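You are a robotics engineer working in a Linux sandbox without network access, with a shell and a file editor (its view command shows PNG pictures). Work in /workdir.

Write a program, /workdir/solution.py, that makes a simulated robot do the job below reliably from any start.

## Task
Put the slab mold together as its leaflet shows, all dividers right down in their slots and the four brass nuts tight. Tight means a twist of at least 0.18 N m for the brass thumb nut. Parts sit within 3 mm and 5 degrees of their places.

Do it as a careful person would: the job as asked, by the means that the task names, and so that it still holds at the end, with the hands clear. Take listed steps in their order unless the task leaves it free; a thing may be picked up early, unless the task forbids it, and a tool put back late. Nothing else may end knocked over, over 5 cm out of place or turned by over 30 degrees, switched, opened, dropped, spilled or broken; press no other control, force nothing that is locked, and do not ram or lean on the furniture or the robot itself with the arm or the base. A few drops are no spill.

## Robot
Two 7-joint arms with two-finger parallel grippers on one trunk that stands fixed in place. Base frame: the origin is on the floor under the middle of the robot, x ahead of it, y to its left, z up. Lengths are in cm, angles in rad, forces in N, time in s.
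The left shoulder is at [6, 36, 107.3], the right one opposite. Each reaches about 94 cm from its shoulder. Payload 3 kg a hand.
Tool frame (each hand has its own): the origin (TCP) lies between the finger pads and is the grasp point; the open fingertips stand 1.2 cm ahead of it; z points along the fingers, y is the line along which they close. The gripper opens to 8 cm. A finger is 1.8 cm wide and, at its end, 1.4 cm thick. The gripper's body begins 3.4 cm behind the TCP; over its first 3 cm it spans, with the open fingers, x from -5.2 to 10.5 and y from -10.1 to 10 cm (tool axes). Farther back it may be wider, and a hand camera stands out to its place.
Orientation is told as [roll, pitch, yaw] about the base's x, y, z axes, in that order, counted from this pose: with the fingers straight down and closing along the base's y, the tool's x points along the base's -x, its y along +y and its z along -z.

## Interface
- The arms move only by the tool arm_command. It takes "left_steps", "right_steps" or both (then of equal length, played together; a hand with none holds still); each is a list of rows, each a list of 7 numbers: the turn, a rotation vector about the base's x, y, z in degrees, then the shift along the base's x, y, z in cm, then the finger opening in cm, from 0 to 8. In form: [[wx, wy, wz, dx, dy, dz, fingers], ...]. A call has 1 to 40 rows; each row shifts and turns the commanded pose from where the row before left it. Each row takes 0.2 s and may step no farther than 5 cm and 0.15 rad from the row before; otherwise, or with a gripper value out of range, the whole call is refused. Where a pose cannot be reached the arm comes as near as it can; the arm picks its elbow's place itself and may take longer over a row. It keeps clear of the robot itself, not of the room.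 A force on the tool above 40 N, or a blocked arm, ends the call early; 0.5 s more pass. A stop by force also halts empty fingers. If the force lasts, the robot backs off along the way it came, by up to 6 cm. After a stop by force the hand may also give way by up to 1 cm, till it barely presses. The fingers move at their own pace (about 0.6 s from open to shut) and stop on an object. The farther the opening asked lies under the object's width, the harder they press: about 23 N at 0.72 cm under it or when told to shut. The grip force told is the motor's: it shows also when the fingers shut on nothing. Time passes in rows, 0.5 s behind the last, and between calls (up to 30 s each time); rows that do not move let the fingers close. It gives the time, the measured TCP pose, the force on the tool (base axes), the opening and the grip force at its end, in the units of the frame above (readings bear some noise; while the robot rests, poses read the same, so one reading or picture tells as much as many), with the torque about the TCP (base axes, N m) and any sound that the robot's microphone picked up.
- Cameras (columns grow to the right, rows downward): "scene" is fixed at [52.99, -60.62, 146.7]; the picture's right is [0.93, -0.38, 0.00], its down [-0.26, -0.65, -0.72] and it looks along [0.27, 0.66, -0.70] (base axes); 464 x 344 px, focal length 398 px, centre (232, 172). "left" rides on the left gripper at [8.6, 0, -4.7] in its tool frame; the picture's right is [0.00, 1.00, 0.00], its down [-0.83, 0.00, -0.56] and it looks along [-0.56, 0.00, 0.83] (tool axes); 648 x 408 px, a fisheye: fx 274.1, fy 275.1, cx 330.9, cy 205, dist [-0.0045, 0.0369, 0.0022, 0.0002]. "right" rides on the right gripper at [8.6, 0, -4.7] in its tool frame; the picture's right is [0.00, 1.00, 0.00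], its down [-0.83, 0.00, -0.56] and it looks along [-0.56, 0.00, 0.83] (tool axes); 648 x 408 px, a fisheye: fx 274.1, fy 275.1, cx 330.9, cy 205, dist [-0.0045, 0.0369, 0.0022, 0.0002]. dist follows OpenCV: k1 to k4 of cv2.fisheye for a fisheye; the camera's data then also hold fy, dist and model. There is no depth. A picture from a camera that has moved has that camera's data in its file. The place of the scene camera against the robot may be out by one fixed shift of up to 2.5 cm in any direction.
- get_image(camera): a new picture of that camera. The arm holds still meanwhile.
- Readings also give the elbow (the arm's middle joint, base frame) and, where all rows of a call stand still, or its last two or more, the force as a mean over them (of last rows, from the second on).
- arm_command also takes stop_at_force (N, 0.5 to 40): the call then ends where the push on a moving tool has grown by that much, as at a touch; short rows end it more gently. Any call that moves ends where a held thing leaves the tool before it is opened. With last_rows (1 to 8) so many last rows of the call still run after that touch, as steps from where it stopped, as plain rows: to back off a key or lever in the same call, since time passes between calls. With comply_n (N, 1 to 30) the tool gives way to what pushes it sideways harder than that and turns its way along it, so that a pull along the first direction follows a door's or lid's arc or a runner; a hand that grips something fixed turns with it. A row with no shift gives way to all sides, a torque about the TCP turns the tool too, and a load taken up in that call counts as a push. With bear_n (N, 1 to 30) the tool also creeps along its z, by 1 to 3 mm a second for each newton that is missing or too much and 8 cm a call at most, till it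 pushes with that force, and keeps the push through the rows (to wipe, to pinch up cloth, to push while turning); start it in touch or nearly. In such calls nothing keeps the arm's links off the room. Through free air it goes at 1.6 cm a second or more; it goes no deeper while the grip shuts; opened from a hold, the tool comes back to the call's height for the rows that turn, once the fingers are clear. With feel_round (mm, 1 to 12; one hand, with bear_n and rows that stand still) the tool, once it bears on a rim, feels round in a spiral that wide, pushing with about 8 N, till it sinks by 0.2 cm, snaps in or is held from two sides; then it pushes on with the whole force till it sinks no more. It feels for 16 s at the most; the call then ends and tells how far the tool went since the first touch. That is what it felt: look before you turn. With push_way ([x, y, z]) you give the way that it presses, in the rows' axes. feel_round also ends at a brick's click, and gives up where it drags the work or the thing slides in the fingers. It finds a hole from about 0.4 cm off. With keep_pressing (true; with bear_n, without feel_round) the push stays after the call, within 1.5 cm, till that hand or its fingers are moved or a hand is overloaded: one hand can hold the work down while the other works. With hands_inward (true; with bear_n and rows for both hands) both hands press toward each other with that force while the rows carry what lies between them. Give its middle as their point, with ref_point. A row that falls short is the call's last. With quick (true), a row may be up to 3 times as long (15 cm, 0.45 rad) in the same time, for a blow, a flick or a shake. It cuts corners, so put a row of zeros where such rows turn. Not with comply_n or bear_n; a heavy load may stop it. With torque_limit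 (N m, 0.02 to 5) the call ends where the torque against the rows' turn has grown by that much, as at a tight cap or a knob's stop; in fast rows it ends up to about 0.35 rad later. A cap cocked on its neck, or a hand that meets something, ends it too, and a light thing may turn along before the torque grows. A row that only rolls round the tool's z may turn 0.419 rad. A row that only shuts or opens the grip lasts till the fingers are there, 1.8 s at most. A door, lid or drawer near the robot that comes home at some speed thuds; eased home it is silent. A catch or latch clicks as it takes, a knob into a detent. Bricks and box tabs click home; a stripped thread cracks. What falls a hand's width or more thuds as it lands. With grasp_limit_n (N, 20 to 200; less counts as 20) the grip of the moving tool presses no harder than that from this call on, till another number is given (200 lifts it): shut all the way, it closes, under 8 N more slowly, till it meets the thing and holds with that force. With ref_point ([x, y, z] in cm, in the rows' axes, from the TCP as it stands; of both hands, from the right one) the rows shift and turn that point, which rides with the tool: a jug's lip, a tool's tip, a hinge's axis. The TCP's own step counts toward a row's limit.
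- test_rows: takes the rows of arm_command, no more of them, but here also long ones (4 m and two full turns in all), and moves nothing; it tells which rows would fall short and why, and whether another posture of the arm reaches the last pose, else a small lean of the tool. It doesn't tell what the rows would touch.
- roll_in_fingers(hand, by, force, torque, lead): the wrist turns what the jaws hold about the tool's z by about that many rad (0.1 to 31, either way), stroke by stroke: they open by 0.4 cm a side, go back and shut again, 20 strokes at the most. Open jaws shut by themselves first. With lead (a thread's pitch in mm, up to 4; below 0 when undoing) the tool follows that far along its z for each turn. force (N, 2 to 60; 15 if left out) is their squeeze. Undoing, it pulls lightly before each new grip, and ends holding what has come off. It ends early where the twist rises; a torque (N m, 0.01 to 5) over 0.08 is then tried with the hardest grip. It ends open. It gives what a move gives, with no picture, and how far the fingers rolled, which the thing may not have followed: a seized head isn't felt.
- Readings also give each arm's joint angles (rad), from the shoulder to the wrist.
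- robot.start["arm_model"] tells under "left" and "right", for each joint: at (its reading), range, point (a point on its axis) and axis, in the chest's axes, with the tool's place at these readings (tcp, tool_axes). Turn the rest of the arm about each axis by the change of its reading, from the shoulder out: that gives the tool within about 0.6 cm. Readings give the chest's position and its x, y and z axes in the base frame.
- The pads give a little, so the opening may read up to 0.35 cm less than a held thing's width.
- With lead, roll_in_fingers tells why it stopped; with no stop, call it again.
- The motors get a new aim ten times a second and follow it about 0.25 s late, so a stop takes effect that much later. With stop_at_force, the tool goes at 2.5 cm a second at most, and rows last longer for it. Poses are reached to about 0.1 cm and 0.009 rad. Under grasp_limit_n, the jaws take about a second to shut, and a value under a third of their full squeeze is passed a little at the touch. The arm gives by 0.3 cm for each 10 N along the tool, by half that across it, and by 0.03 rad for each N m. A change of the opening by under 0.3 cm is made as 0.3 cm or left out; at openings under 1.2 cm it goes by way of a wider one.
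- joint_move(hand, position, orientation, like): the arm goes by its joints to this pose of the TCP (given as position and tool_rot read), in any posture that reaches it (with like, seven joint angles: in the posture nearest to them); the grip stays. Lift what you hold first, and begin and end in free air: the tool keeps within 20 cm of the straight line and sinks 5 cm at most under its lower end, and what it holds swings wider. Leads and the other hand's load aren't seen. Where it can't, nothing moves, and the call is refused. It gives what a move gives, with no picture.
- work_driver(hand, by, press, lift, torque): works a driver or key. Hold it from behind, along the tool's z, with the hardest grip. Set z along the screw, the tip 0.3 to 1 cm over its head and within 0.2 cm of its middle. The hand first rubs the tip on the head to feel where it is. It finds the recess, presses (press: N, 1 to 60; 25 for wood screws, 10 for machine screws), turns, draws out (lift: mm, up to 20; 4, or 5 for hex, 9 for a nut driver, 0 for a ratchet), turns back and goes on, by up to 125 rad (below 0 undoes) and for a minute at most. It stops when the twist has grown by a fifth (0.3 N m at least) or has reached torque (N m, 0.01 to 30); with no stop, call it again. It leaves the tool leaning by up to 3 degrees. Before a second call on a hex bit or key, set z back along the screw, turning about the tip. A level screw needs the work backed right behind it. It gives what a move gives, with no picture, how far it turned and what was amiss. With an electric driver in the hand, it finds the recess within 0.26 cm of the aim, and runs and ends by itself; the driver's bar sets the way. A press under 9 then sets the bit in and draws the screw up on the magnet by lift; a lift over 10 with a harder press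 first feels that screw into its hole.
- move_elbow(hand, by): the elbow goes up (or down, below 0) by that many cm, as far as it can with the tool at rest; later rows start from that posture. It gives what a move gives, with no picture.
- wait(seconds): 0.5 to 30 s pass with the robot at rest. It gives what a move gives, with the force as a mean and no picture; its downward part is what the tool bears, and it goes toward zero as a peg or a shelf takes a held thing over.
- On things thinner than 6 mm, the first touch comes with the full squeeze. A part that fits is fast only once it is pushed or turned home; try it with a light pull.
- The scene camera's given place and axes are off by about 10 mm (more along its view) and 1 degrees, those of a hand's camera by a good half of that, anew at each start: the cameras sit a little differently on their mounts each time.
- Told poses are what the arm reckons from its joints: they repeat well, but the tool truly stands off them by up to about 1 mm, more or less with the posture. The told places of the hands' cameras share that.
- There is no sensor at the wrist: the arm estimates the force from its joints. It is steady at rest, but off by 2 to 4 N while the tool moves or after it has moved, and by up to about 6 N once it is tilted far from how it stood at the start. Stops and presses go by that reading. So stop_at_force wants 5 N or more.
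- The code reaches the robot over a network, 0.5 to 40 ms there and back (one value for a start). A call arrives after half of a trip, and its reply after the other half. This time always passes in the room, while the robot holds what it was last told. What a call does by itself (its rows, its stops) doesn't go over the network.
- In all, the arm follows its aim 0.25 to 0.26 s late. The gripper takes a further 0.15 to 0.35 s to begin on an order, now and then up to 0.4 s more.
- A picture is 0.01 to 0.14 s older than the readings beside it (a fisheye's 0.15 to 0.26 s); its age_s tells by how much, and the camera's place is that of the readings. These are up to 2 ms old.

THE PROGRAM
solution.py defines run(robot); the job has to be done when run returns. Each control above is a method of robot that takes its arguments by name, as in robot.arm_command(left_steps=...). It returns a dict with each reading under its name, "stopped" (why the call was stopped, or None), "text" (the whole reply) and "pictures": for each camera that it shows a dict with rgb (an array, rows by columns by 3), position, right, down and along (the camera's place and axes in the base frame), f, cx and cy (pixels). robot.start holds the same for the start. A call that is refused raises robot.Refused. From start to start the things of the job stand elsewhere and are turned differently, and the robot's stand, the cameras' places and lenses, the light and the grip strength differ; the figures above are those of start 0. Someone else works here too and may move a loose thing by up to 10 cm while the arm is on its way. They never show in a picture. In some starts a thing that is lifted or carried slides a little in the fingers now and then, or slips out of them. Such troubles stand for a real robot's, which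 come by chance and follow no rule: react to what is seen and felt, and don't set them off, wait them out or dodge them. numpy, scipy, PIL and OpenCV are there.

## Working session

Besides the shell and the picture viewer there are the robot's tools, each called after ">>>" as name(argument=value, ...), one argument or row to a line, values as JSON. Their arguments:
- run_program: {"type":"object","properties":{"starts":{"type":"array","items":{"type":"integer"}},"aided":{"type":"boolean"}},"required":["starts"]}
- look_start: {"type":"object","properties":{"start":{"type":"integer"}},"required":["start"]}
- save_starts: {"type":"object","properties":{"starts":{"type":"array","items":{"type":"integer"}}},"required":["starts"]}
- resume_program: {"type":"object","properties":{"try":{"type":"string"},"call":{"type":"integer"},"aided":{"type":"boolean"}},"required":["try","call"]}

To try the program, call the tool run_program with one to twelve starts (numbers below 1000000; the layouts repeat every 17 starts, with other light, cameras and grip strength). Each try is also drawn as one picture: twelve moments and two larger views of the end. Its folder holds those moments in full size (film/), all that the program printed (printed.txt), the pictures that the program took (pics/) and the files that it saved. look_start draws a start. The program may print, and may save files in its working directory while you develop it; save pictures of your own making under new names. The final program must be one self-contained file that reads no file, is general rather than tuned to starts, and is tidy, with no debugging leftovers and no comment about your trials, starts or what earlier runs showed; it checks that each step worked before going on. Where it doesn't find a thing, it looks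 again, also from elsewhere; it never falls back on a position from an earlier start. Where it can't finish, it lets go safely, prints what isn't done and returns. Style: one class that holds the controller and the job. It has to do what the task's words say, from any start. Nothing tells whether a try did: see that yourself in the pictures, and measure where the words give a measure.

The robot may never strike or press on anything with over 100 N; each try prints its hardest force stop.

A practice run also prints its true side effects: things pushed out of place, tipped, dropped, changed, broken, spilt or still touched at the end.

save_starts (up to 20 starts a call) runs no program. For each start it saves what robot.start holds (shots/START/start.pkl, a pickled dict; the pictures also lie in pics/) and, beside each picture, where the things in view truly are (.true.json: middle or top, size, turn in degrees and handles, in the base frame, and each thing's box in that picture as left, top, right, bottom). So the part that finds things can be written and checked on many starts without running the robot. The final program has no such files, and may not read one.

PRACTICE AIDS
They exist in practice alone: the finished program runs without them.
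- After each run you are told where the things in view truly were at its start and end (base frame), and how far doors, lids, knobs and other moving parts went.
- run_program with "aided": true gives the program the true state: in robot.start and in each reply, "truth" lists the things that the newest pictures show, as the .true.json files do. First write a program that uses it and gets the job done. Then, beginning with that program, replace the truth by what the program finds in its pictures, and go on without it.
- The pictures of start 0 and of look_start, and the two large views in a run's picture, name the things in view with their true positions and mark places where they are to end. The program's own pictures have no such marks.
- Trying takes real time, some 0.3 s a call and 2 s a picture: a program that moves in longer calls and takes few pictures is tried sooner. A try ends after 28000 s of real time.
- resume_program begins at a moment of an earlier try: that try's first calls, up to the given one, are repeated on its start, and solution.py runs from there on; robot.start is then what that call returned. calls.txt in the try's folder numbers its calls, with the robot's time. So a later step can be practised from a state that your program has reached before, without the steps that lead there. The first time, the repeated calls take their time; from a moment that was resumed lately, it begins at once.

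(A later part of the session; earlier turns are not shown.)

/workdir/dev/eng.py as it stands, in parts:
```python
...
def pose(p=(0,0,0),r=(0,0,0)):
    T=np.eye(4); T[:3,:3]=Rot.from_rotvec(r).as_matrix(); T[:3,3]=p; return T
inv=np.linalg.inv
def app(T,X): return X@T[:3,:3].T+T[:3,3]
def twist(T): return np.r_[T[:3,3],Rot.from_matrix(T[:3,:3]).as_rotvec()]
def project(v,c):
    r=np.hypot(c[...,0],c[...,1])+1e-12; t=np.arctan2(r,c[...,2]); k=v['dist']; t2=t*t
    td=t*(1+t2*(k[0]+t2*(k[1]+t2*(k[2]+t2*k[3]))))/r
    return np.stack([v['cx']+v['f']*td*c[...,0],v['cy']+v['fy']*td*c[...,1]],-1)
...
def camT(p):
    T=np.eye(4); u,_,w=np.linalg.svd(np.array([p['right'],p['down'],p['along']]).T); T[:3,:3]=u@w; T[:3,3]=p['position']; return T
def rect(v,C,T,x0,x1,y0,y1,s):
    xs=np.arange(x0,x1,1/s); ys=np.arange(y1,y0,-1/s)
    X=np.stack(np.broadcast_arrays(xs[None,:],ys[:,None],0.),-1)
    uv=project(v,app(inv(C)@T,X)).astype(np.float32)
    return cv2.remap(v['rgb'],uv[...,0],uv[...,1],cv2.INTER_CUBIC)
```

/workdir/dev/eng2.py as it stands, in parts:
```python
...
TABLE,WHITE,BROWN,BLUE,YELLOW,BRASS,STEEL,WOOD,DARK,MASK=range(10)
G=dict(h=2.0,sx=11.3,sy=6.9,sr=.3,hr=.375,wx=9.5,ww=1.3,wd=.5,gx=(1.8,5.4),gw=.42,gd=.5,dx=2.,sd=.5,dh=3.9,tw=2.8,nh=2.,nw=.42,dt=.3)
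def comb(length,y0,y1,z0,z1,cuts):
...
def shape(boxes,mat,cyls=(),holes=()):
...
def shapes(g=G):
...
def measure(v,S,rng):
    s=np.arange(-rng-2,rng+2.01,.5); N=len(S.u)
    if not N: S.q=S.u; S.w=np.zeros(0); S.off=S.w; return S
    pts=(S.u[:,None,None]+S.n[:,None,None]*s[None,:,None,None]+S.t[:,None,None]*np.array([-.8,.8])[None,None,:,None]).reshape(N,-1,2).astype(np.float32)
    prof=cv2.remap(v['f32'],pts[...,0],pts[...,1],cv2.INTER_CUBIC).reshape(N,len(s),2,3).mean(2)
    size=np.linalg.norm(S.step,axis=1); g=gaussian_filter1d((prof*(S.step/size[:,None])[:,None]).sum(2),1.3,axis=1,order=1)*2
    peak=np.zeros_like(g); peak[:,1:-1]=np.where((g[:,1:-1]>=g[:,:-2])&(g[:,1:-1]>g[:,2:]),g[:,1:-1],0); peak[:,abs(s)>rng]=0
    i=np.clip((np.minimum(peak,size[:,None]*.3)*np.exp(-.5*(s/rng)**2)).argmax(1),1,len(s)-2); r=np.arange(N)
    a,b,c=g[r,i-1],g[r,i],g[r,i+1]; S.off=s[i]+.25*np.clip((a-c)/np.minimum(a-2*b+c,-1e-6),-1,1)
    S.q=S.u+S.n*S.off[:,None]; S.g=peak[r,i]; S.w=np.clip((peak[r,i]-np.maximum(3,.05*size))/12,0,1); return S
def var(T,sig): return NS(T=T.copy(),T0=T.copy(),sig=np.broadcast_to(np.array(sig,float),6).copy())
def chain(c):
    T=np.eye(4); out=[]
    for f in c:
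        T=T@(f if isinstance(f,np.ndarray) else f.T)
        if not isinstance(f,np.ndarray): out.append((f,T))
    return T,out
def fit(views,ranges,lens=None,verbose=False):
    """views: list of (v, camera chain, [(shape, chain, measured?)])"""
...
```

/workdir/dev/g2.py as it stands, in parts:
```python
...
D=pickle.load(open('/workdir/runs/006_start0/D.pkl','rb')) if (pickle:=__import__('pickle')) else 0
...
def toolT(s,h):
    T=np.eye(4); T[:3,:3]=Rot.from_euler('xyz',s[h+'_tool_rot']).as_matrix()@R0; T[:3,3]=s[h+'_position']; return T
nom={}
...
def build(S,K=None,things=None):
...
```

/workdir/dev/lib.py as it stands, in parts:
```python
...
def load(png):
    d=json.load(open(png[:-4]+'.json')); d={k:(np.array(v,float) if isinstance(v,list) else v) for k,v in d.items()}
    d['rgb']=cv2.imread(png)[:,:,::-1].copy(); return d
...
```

View /workdir/v/a.png

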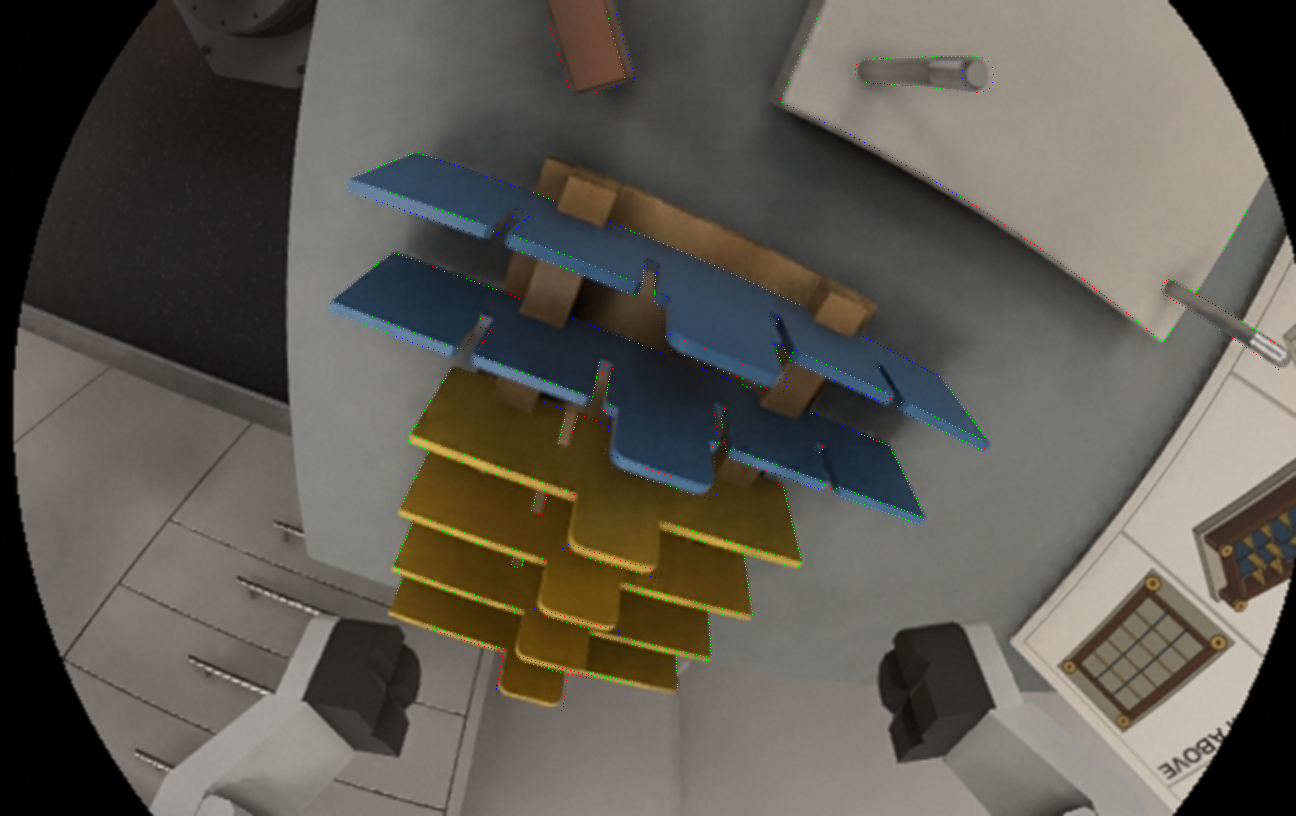

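```bash
cd /workdir/dev; cat > g3.py <<'E'
from g2 import *
import eng2
def dims(obs,things,S):
    from collections import defaultdict
    out={}
    for kind in('base','long','short','blue','yellow'):
        rows=[];rs=[];ws=[];keys={}
        for v,cc,c,O,k in obs:
            if things[k][0]!=kind or not len(O.P): continue
            A=inv(chain(cc)[0])@chain(c)[0]; u=project(v,app(A,O.P)); r=((O.q-u)*O.n).sum(1)
            g=np.stack([((project(v,app(A,O.P+e*1e-3))-u)*O.n).sum(1)*1e3 for e in np.eye(3)],1)
            rnd=[(x,y,rr) for x,y,rr,*_ in list(S[kind].cyls)+list(S[kind].holes)]
            for P,Dd,gg,rr,w in zip(O.P,O.D,g,r,O.w):
                if w<.2: continue
                row={}; cy=[c_ for c_ in rnd if abs(np.hypot(P[0]-c_[0],P[1]-c_[1])-c_[2])<1e-4]
                if cy:
                    x,y,rad=cy[0]; row={('cx',):gg[0]*np.sign(x),('cy',):gg[1]*(np.sign(y) or 1),('r',P[2]>6 if kind=='base' else 0):(gg[0]*(P[0]-x)+gg[1]*(P[1]-y))/rad}
                    if abs(Dd[2])<.5: row[('cz',round(P[2],2))]=gg[2]
                else:
                    for a in range(3):
                        if abs(Dd[a])<.5:
                            sym=a==0 or(a==1 and kind not in('long','short'))
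                            row[('xyz'[a],round(float(abs(P[a]) if sym else P[a]),3))]=gg[a]*(np.sign(P[a]) if sym else 1)
                rows.append({keys.setdefault(k_,len(keys)):x for k_,x in row.items()}); rs.append(rr); ws.append(w)
        J=np.zeros((len(rows),len(keys)))
        for i,row in enumerate(rows):
            for j,x in row.items(): J[i,j]=x
        r=np.array(rs); x=np.zeros(len(keys))
        for it in range(8):
            w=np.array(ws)/(1+((r-J@x)/.5)**2); x=np.linalg.solve(J.T@(J*w[:,None])+np.eye(len(x))*10,J.T@(w*r))
        print(kind,' '.join(f"{k[0]}{k[1] if len(k)>1 else ''}:{x[j]:+.3f}({(J[:,j]!=0).sum()})" for k,j in sorted(keys.items(),key=lambda e:str(e[0]))))
if __name__=='__main__':
    K,things,perts=pickle.load(open('fit.pkl','rb'))
    for d,p in zip(D,perts): d['pert']=p
    S=shapes(); views,K,things=build(S,K,things)
    obs=fit(views,[3,2,2],verbose=True); dims(obs,things,S)
    for h in K: print(h,twist(inv(nom[h])@K[h].T))
    print([round(f.T[2,3],3) for k,f in things]); print(np.array([twist(d['pert'].T) for d in D[:34]]).std(0))
    pickle.dump((K,things,[d['pert'] for d in D[:34]]),open('/workdir/dev/fit.pkl','wb'))
    C=lambda i:chain(views[i][1])[0]; V=lambda i:views[i][0]; T=lambda k:things[k][1].T; side=lambda y:pose((0,y,0),(np.pi/2,0,0))
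    ims=[rect(V(11),C(11),T(1)@pose((0,0,4)),-13,1,-1.5,1.5,100),rect(V(10),C(10),T(1)@pose((0,0,4)),-13,1,-1.5,1.5,100),
         rect(V(29),C(29),T(3)@pose((0,0,4)),-7,7,-1.2,1.2,100),
         rect(V(25),C(25),T(5)@side(.15),-10,4,-.5,6.3,100)]
    cv2.imwrite('/workdir/v/a.png',np.vstack([cv2.resize(i,(1400,i.shape[0])) for i in ims])[:,:,::-1])
E
python3 g3.py
```

```text
3 55457 0.294 0.885
2 54593 0.276 0.9
2 54476 0.274 0.9
base cx:-0.045(4106) cy:-0.004(4106) cz2.0:+0.096(501) cz7.5:+0.023(308) rFalse:-0.024(3104) rTrue:-0.002(1002) x13.0:+0.028(3762) y8.6:+0.003(5841) z0.0:+0.099(16) z2.0:-0.005(9509)
long cx:-0.052(953) cy:-0.020(953) cz4.0:+0.017(953) r0:-0.023(953) x1.59:+0.040(190) x10.15:+0.126(160) x12.2:+0.008(1977) x2.01:+0.030(156) x5.19:+0.109(167) x5.61:+0.088(155) x8.85:+0.120(279) y-0.4:+0.078(766) y-0.9:+0.014(4538) y0.9:-0.039(3849) z0.0:+0.059(1009) z4.0:-0.002(8188)
short x1.79:+0.041(315) x2.21:+0.083(332) x6.5:-0.021(2104) y-0.1:+0.021(181) y-0.6:+0.029(4564) y0.6:-0.026(4349) z0.0:+0.027(2263) z4.0:-0.031(6482)
blue x1.4:-0.101(351) x1.59:+0.020(243) x2.01:+0.027(343) x5.19:+0.087(372) x5.61:+0.094(358) x9.4:-0.018(1450) y0.15:+0.012(9459) z0.0:-0.017(1642) z2.0:-0.138(279) z3.9:+0.025(4572) z5.9:-0.069(925)
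yellow x1.4:-0.099(434) x1.79:+0.045(202) x2.21:+0.044(235) x6.5:-0.015(2025) y0.15:+0.018(9456) z0.0:-0.053(414) z2.0:-0.046(54) z3.9:+0.013(5390) z5.9:-0.076(1274)
left [-0.0014  0.2395 -0.8761 -0.0017  0.0012  0.0011]
right [ 0.2597 -0.1124  1.6628  0.0056  0.0001 -0.0026]
[np.float64(74.122), np.float64(73.944), np.float64(73.919), np.float64(74.004), np.float64(73.997), np.float64(74.641), np.float64(74.659), np.float64(74.677), np.float64(74.671), np.float64(74.662), np.float64(74.655), np.float64(74.0), np.float64(74.0), np.float64(74.0), np.float64(74.0), np.float64(74.0)]
[0.0461 0.0819 0.0546 0.0009 0.0011 0.0009]
```

View /workdir/v/a.png

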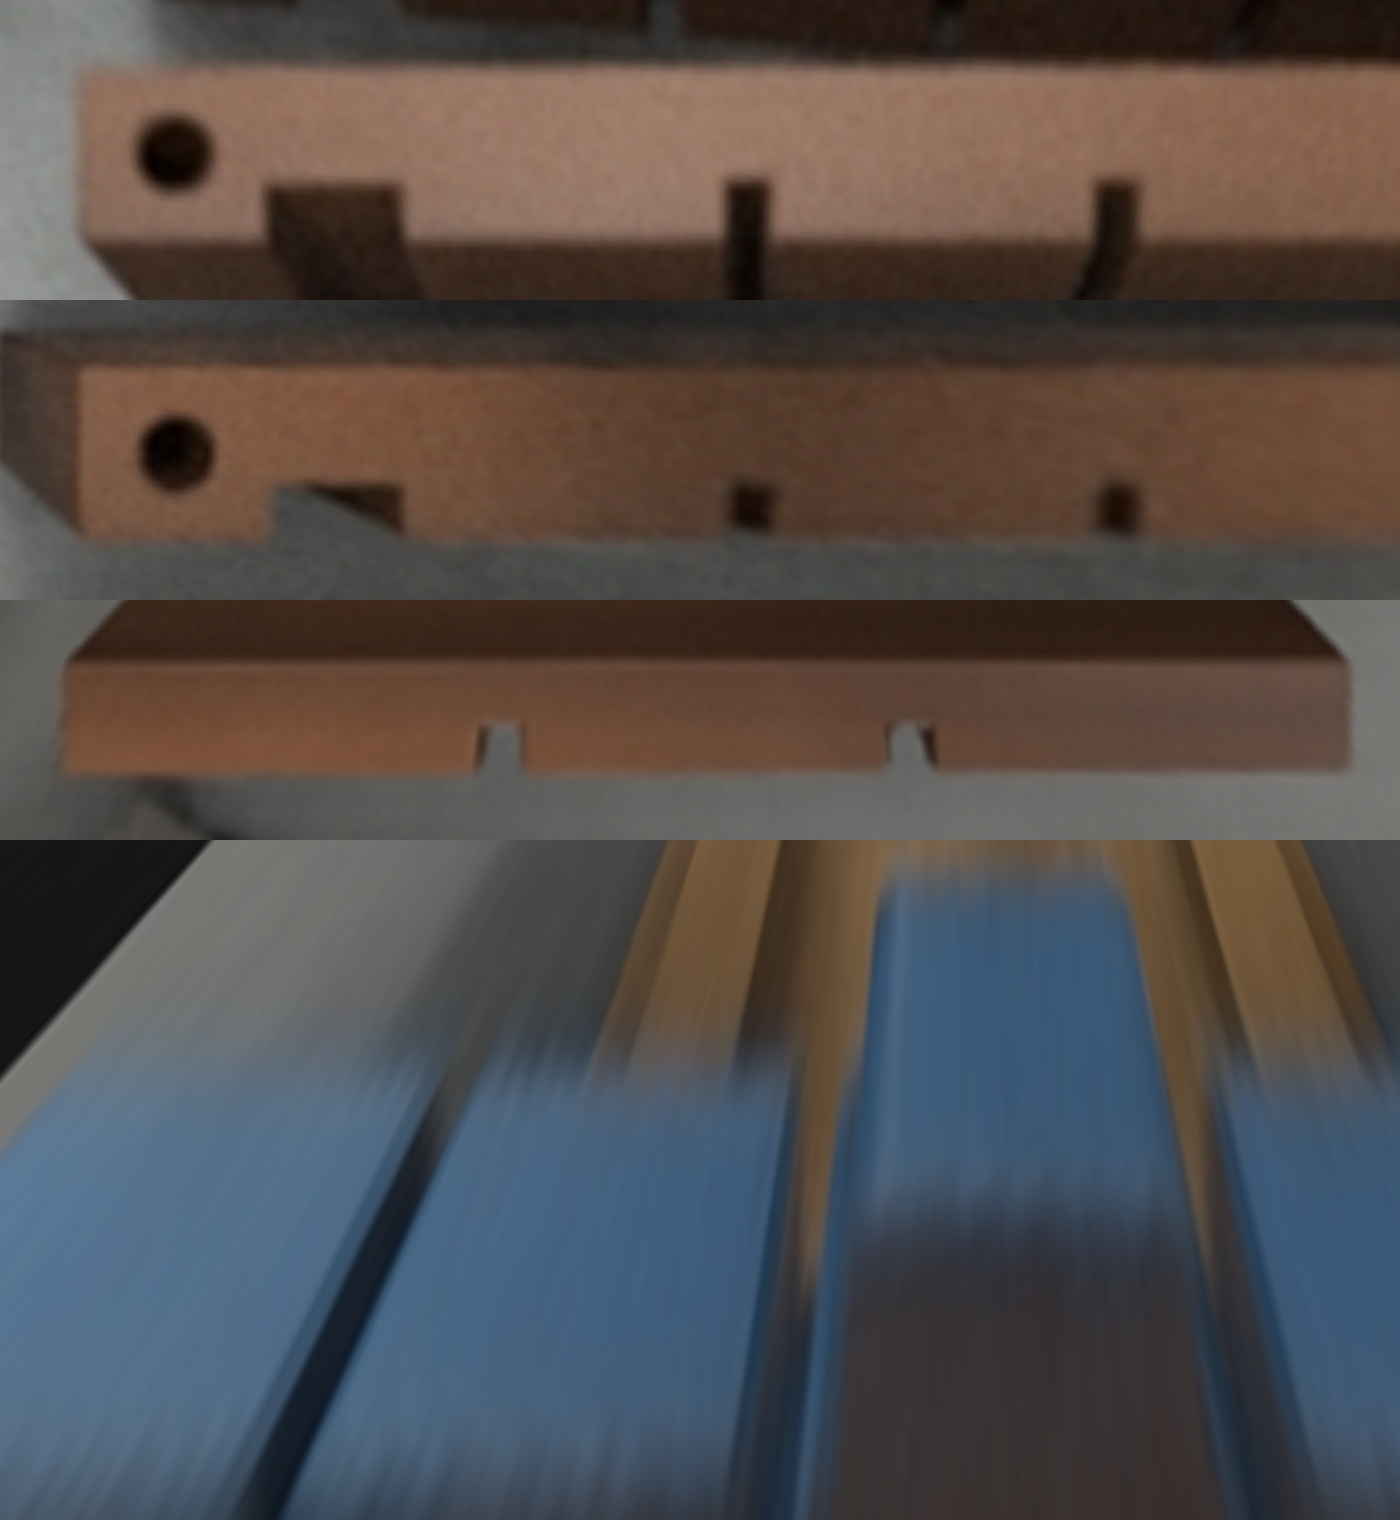

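```bash
cd /workdir/dev; python3 - <<'E'
s=open('eng2.py').read()
s=s.replace("G=dict(h=2.0,sx=11.3,sy=6.9,sr=.3,hr=.375,wx=9.5,ww=1.3,wd=.5,gx=(1.8,5.4),gw=.42,gd=.5,dx=2.,sd=.5,dh=3.9,tw=2.8,nh=2.,nw=.42,dt=.3)",
"G=dict(h=2.2,sx=11.25,sy=6.9,sr=.3,hr=.36,wx=9.6,ww=1.32,wd=.56,gx=(1.83,5.49),gw=.42,gd=.5,dx=2.05,sd=.46,dh=3.9,tw=2.6,nh=1.95,nw=.42,dt=.3)\nGAM=2.2")
s=s.replace("""    a,b,c=g[r,i-1],g[r,i],g[r,i+1]; S.off=s[i]+.25*np.clip((a-c)/np.minimum(a-2*b+c,-1e-6),-1,1)
""","""    lin=gaussian_filter1d((np.maximum(prof,0)/255)**GAM,1.3,axis=1,order=1); gl=(lin*lin[r,i][:,None]).sum(2)
    j=i.copy()
    for _ in range(2): j=np.clip(j+np.argmax([gl[r,j-1],gl[r,j],gl[r,j+1]],0)-1,1,len(s)-2)
    a,b,c=gl[r,j-1],gl[r,j],gl[r,j+1]; S.off=s[j]+.25*np.clip((a-c)/np.minimum(a-2*b+c,-1e-14),-1,1)
""")
open('eng2.py','w').write(s)
s=open('g3.py').read()
s=s.replace("    S=shapes();","    things[0][1].T[2,3]=74\n    S=shapes();")
s=s[:s.index("    ims=[")]+"""    ims=[rect(V(24),C(24),T(6)@side(.15),-10,4,-.5,6.3,70),rect(V(27),C(27),T(10)@side(-.15),-7,7,-.5,6.3,70),rect(V(26),C(26),T(9)@side(-.15),-7,7,-.5,6.3,70)]
    cv2.imwrite('/workdir/v/a.png',np.vstack([cv2.resize(i,(980,i.shape[0])) for i in ims])[:,:,::-1])
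"""
open('g3.py','w').write(s)
E
python3 g3.py >/dev/null; python3 g3.py
```

```text
3 57210 0.229 0.921
2 56461 0.21 0.93
2 56464 0.207 0.93
base cx:+0.003(4060) cy:+0.008(4060) cz2.2:+0.082(527) cz7.5:-0.042(316) rFalse:-0.014(2976) rTrue:+0.003(1084) x13.0:+0.005(3782) y8.6:-0.004(5827) z2.2:-0.004(9543)
long cx:-0.012(885) cy:-0.020(885) cz4.0:-0.005(885) r0:+0.037(885) x1.62:-0.028(236) x10.26:+0.060(293) x12.2:+0.010(2232) x2.04:+0.032(224) x5.28:-0.014(241) x5.7:+0.044(224) x8.94:+0.004(379) y-0.34:+0.040(881) y-0.9:+0.021(5341) y0.9:-0.055(3972) z0.0:-0.007(2265) z4.0:-0.005(8634)
short x1.84:-0.018(312) x2.26:+0.047(331) x6.5:-0.014(2100) y-0.14:+0.078(203) y-0.6:+0.031(4504) y0.6:-0.023(4375) z0.0:-0.018(2245) z4.0:-0.021(6450)
blue x1.3:-0.005(424) x1.62:+0.016(261) x2.04:-0.010(352) x5.28:+0.015(422) x5.7:-0.000(361) x9.4:+0.003(1444) y0.15:+0.001(9678) z0.0:-0.046(1667) z1.95:-0.090(272) z3.9:+0.015(4803) z5.9:-0.090(872)
yellow x1.3:+0.001(507) x1.84:+0.023(211) x2.26:-0.004(252) x6.5:-0.000(2060) y0.15:+0.003(9608) z0.0:-0.106(428) z1.95:-0.029(65) z3.9:+0.005(5518) z5.9:-0.090(1197)
left [-0.0079  0.2327 -0.8864 -0.0029  0.0012  0.0012]
right [ 0.2536 -0.1088  1.6762  0.0049  0.0003 -0.002 ]
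[np.float64(73.939), np.float64(73.997), np.float64(73.988), np.float64(74.031), np.float64(74.025), np.float64(74.656), np.float64(74.679), np.float64(74.687), np.float64(74.685), np.float64(74.68), np.float64(74.675), np.float64(74.0), np.float64(74.0), np.float64(74.0), np.float64(74.0), np.float64(74.0)]
[0.0396 0.0783 0.0451 0.0009 0.0012 0.0008]
```

View /workdir/v/a.png

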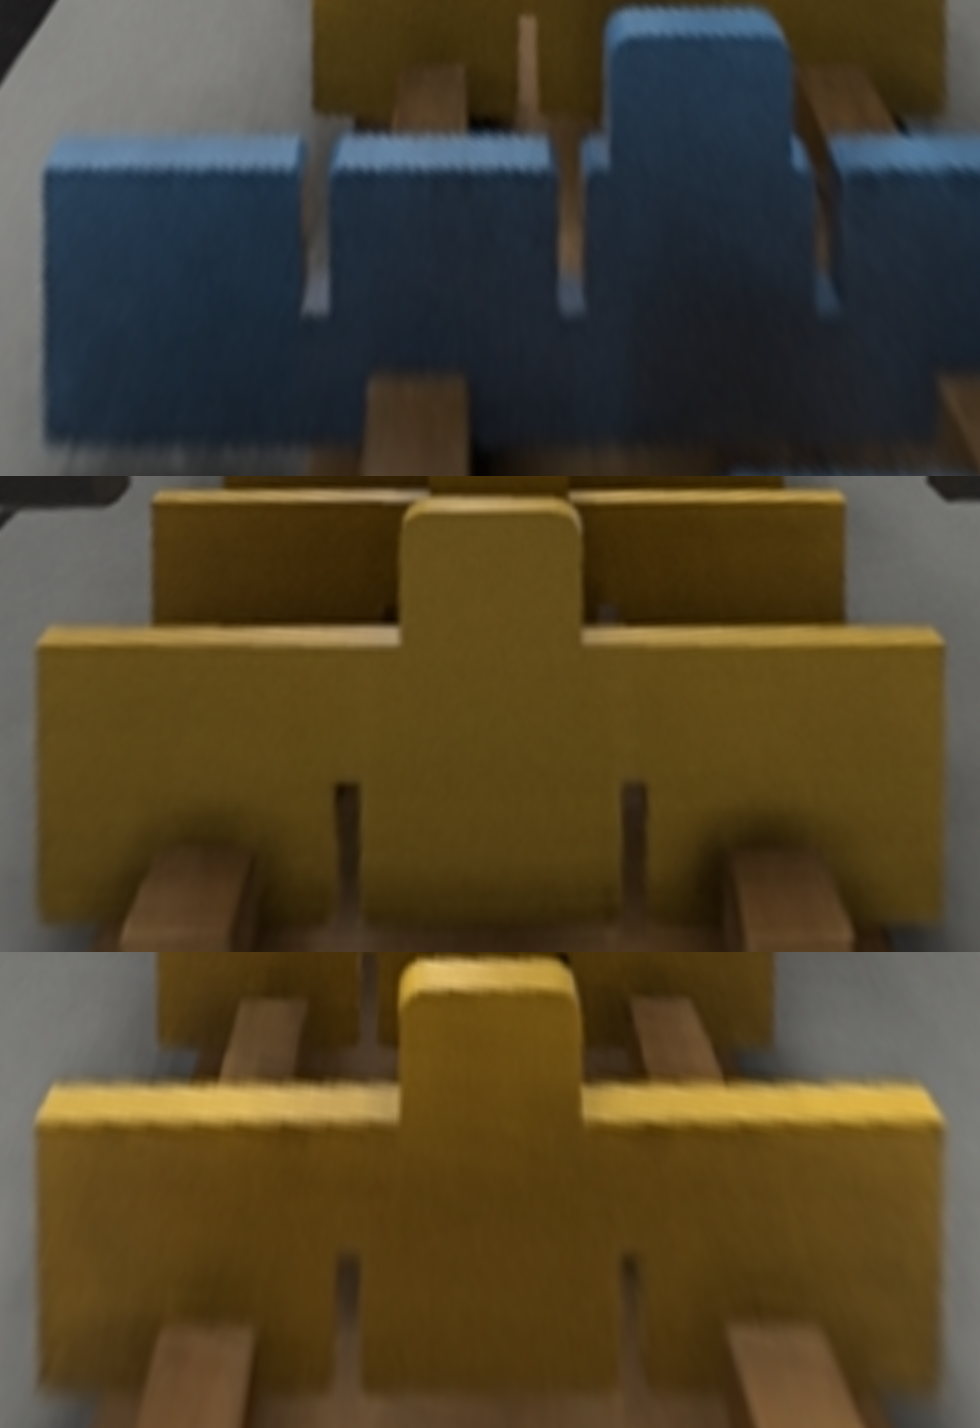

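```bash
cd /workdir/dev; cat > g4.py <<'E'
from g2 import *
K,things,perts=pickle.load(open('fit.pkl','rb'))
for d,p in zip(D,perts): d['pert']=p
def C(i): d=D[i]; return camT(d['pic'])@inv(nom[d['hand']])@(d['pert'].T if 'pert' in d else np.eye(4))@K[d['hand']].T
def grid(im,x0,x1,y0,y1,s,st=1):
    im=im.copy(); o=im.copy()
    for x in np.arange(np.ceil(x0),x1,st): cv2.line(o,(int((x-x0)*s),0),(int((x-x0)*s),9999),(255,0,0) if x else (0,255,0),1); cv2.putText(im,f'{x:.0f}',(int((x-x0)*s),10),0,.35,(255,255,0))
    for y in np.arange(np.ceil(y0),y1,st): cv2.line(o,(0,int((y1-y)*s)),(9999,int((y1-y)*s)),(255,0,0) if y else (0,255,0),1); cv2.putText(im,f'{y:.0f}',(0,int((y1-y)*s)),0,.35,(255,255,0))
    return cv2.addWeighted(im,.75,o,.25,0)
ims=[D[i]['pic']['rgb'] for i in(34,35,36,37)]
top=np.vstack([np.hstack(ims[:2]),np.hstack(ims[2:])])
n=[f for k,f in things if k=='nut']
r=[grid(rect(D[17]['pic'],C(17),n[0].T@pose((0,0,0),(0,0,-np.pi/2))@pose(r=(np.pi/2,0,0)),-2,2,-1.5,2.5,81),-2,2,-1.5,2.5,81),
   grid(rect(D[17]['pic'],C(17),n[2].T@pose((0,0,0),(0,0,-np.pi/2))@pose(r=(np.pi/2,0,0)),-2,2,-1.5,2.5,81),-2,2,-1.5,2.5,81),
   grid(rect(D[17]['pic'],C(17),n[0].T@pose((0,0,1.4)),-2,2,-2,2,81),-2,2,-2,2,81),
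   grid(rect(D[9]['pic'],C(9),n[1].T@pose((0,0,1.4)),-2,2,-2,2,81),-2,2,-2,2,81)]
cv2.imwrite('/workdir/v/a.png',np.vstack([top,np.hstack([i[:324,:324] for i in r])])[:,:,::-1])
E
python3 g4.py
```

```text
(no output)
```

View /workdir/v/a.png

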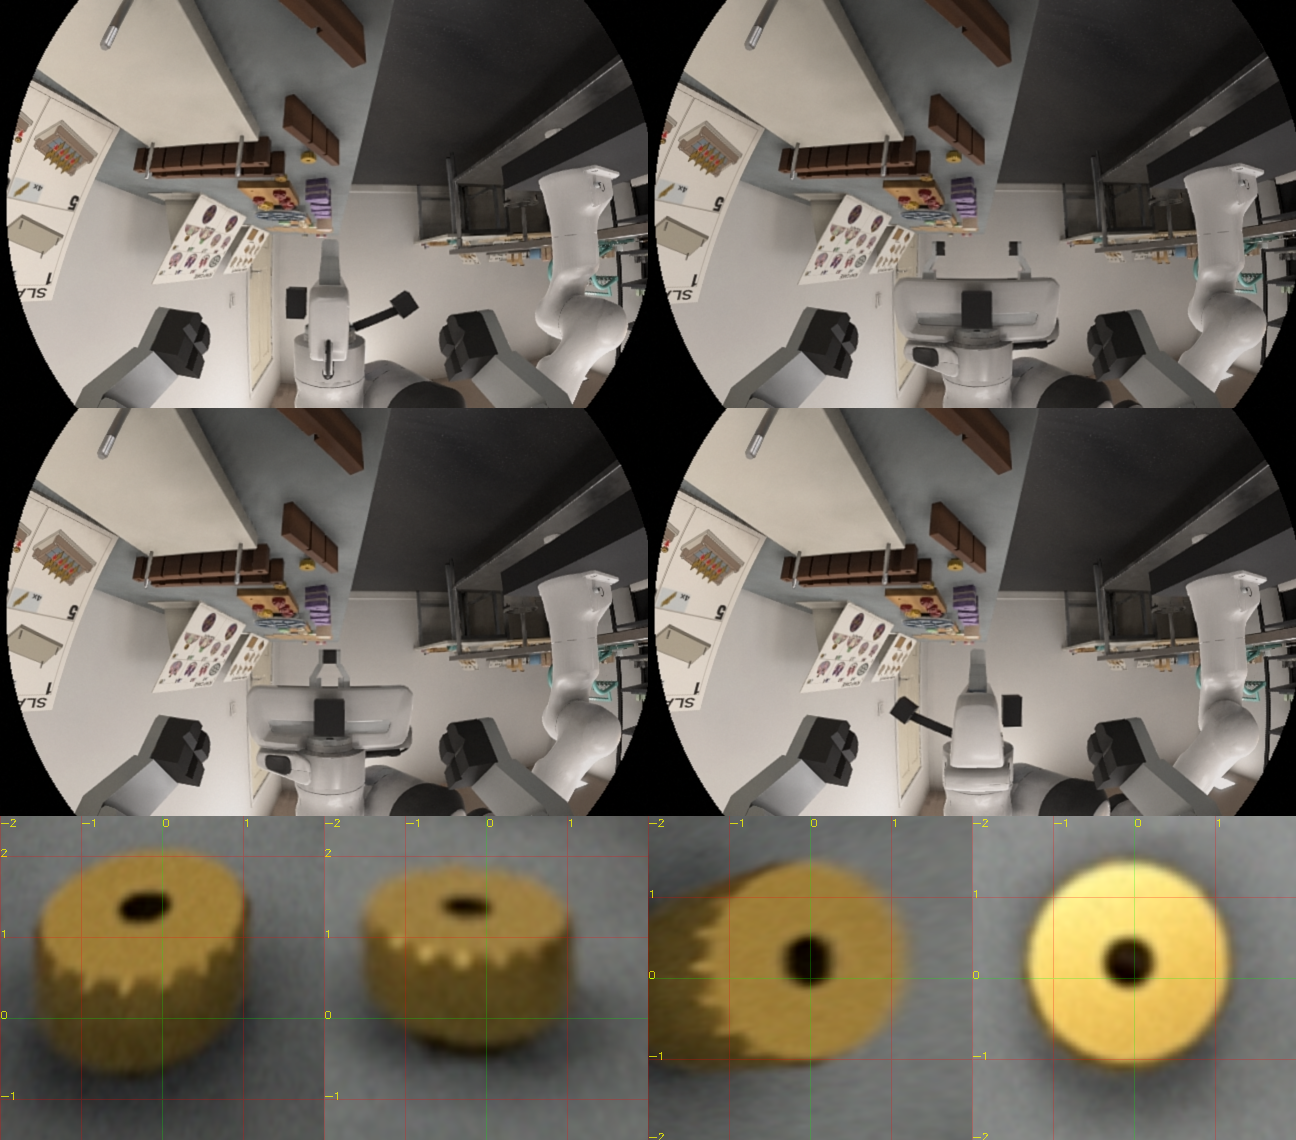

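```bash
cd /workdir/dev; cat >> g4.py <<'E'
TL=lambda i:toolT(D[i]['read'],'left')
a=grid(rect(D[37]['pic'],C(37),TL(37)@pose(r=(np.pi/2,0,0)),-8,12,-14,2.5,36),-8,12,-14,2.5,36)
b=grid(rect(D[36]['pic'],C(36),TL(36)@pose(r=(0,0,np.pi/2))@pose(r=(np.pi/2,0,0)),-8,12,-14,2.5,36),-8,12,-14,2.5,36)
cv2.imwrite('/workdir/v/a.png',np.hstack([a,b])[:,:,::-1])
E
python3 g4.py
```

```text
(no output)
```

View /workdir/v/a.png

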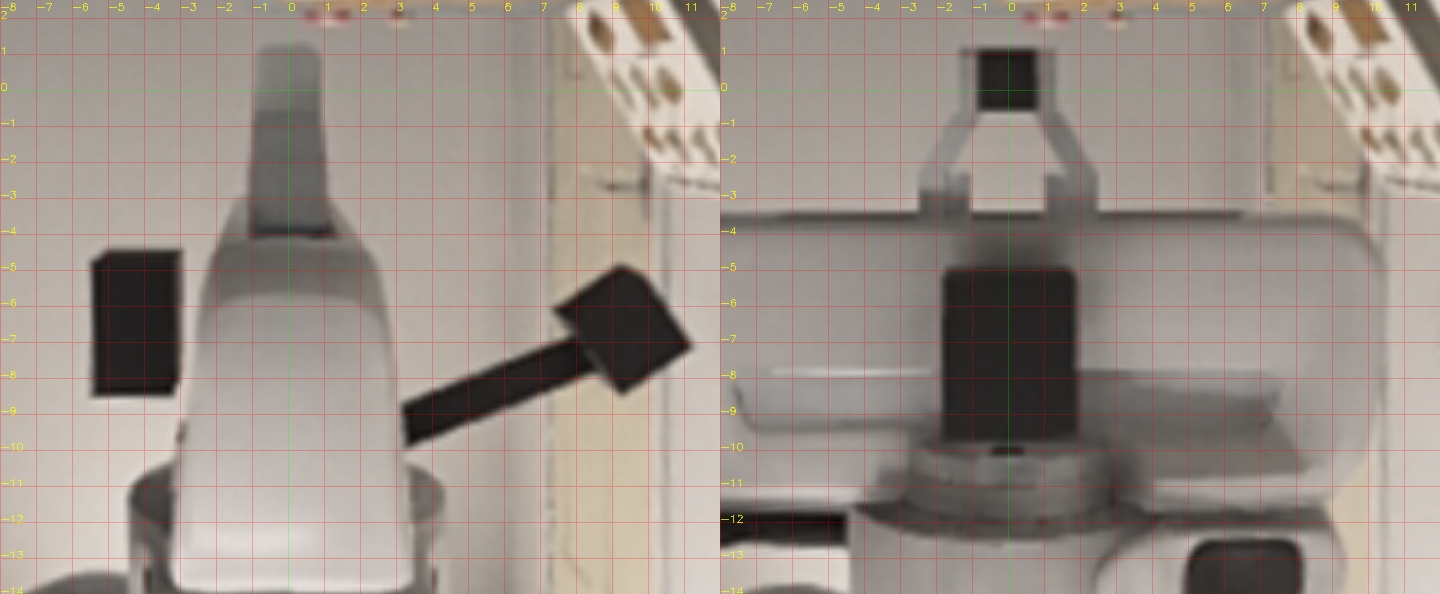

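```bash
cd /workdir
cat > dev/c1.py <<'E'
from eng import *
import pickle
def sm(x,a,b): return np.clip((x-a)/(b-a),0,1)
ims=[]
for i,c in [(0,'right'),(3,'left'),(9,'left'),(8,'left'),(13,'right'),(16,'left')]:
    v=pickle.load(open(f'/workdir/shots/{i}/start.pkl','rb'))['pictures'][c]; C=camT(v)
    g=np.stack(np.meshgrid(np.arange(58,92,1.),np.arange(-28,45,1.),[74.]),-1).reshape(-1,3); u=project(v,app(inv(C),g)); ok=(u[:,0]>30)&(u[:,0]<618)&(u[:,1]>0)&(u[:,1]<400)
    f=cv2.GaussianBlur(v['rgb'].astype(np.float32),(0,0),.8); px=f[u[ok,1].astype(int),u[ok,0].astype(int)]; t=np.median(px,0)
    for _ in range(4): t=np.median(px[(abs(np.log((px+4)/(t+4))-np.log((px+4)/(t+4)).mean(1)[:,None]).max(1)<.06)&(abs(np.log((px+4)/(t+4)).mean(1))<.25)],0)
    n=f/t*[140,146,146]; L=np.log(n+6); a=L[...,0]-L[...,1]; b=L[...,2]-L[...,1]; sat=np.hypot(a,b); hue=np.degrees(np.arctan2(-b,a)); lum=n.mean(2)/144
    print(i,t)
    brown=sm(sat,.14,.22)*sm(hue,5,15)*sm(hue,52,44); yel=sm(sat,.3,.5)*sm(hue,62,70)*sm(hue,110,100); blue=sm(sat,.18,.28)*sm(abs(hue+142),35,20); white=sm(sat,.22,.16)*sm(lum,1.15,1.3)
    table=sm(sat,.13,.08)*sm(lum,.3,.45)*sm(lum,1.3,1.15)
    o=brown[...,None]*[255,0,0]+yel[...,None]*[255,255,0]+blue[...,None]*[0,80,255]+white[...,None]*[255,255,255]+table[...,None]*[0,90,0]
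    ims.append(np.hstack([np.clip(n,0,255),np.clip(o,0,255)]).astype(np.uint8)[70:330])
cv2.imwrite('/workdir/v/a.png',np.vstack(ims)[:,:,::-1])
E
cd dev; python3 c1.py
```

```text
0 [111.419624 111.34367  107.94512 ]
3 [ 90.74691   96.706985 103.38714 ]
9 [156.93056 160.72363 155.85881]
8 [197.93817 206.44778 214.81572]
13 [132.75496 139.76813 139.71252]
16 [143.22252 140.75697 139.78487]
```

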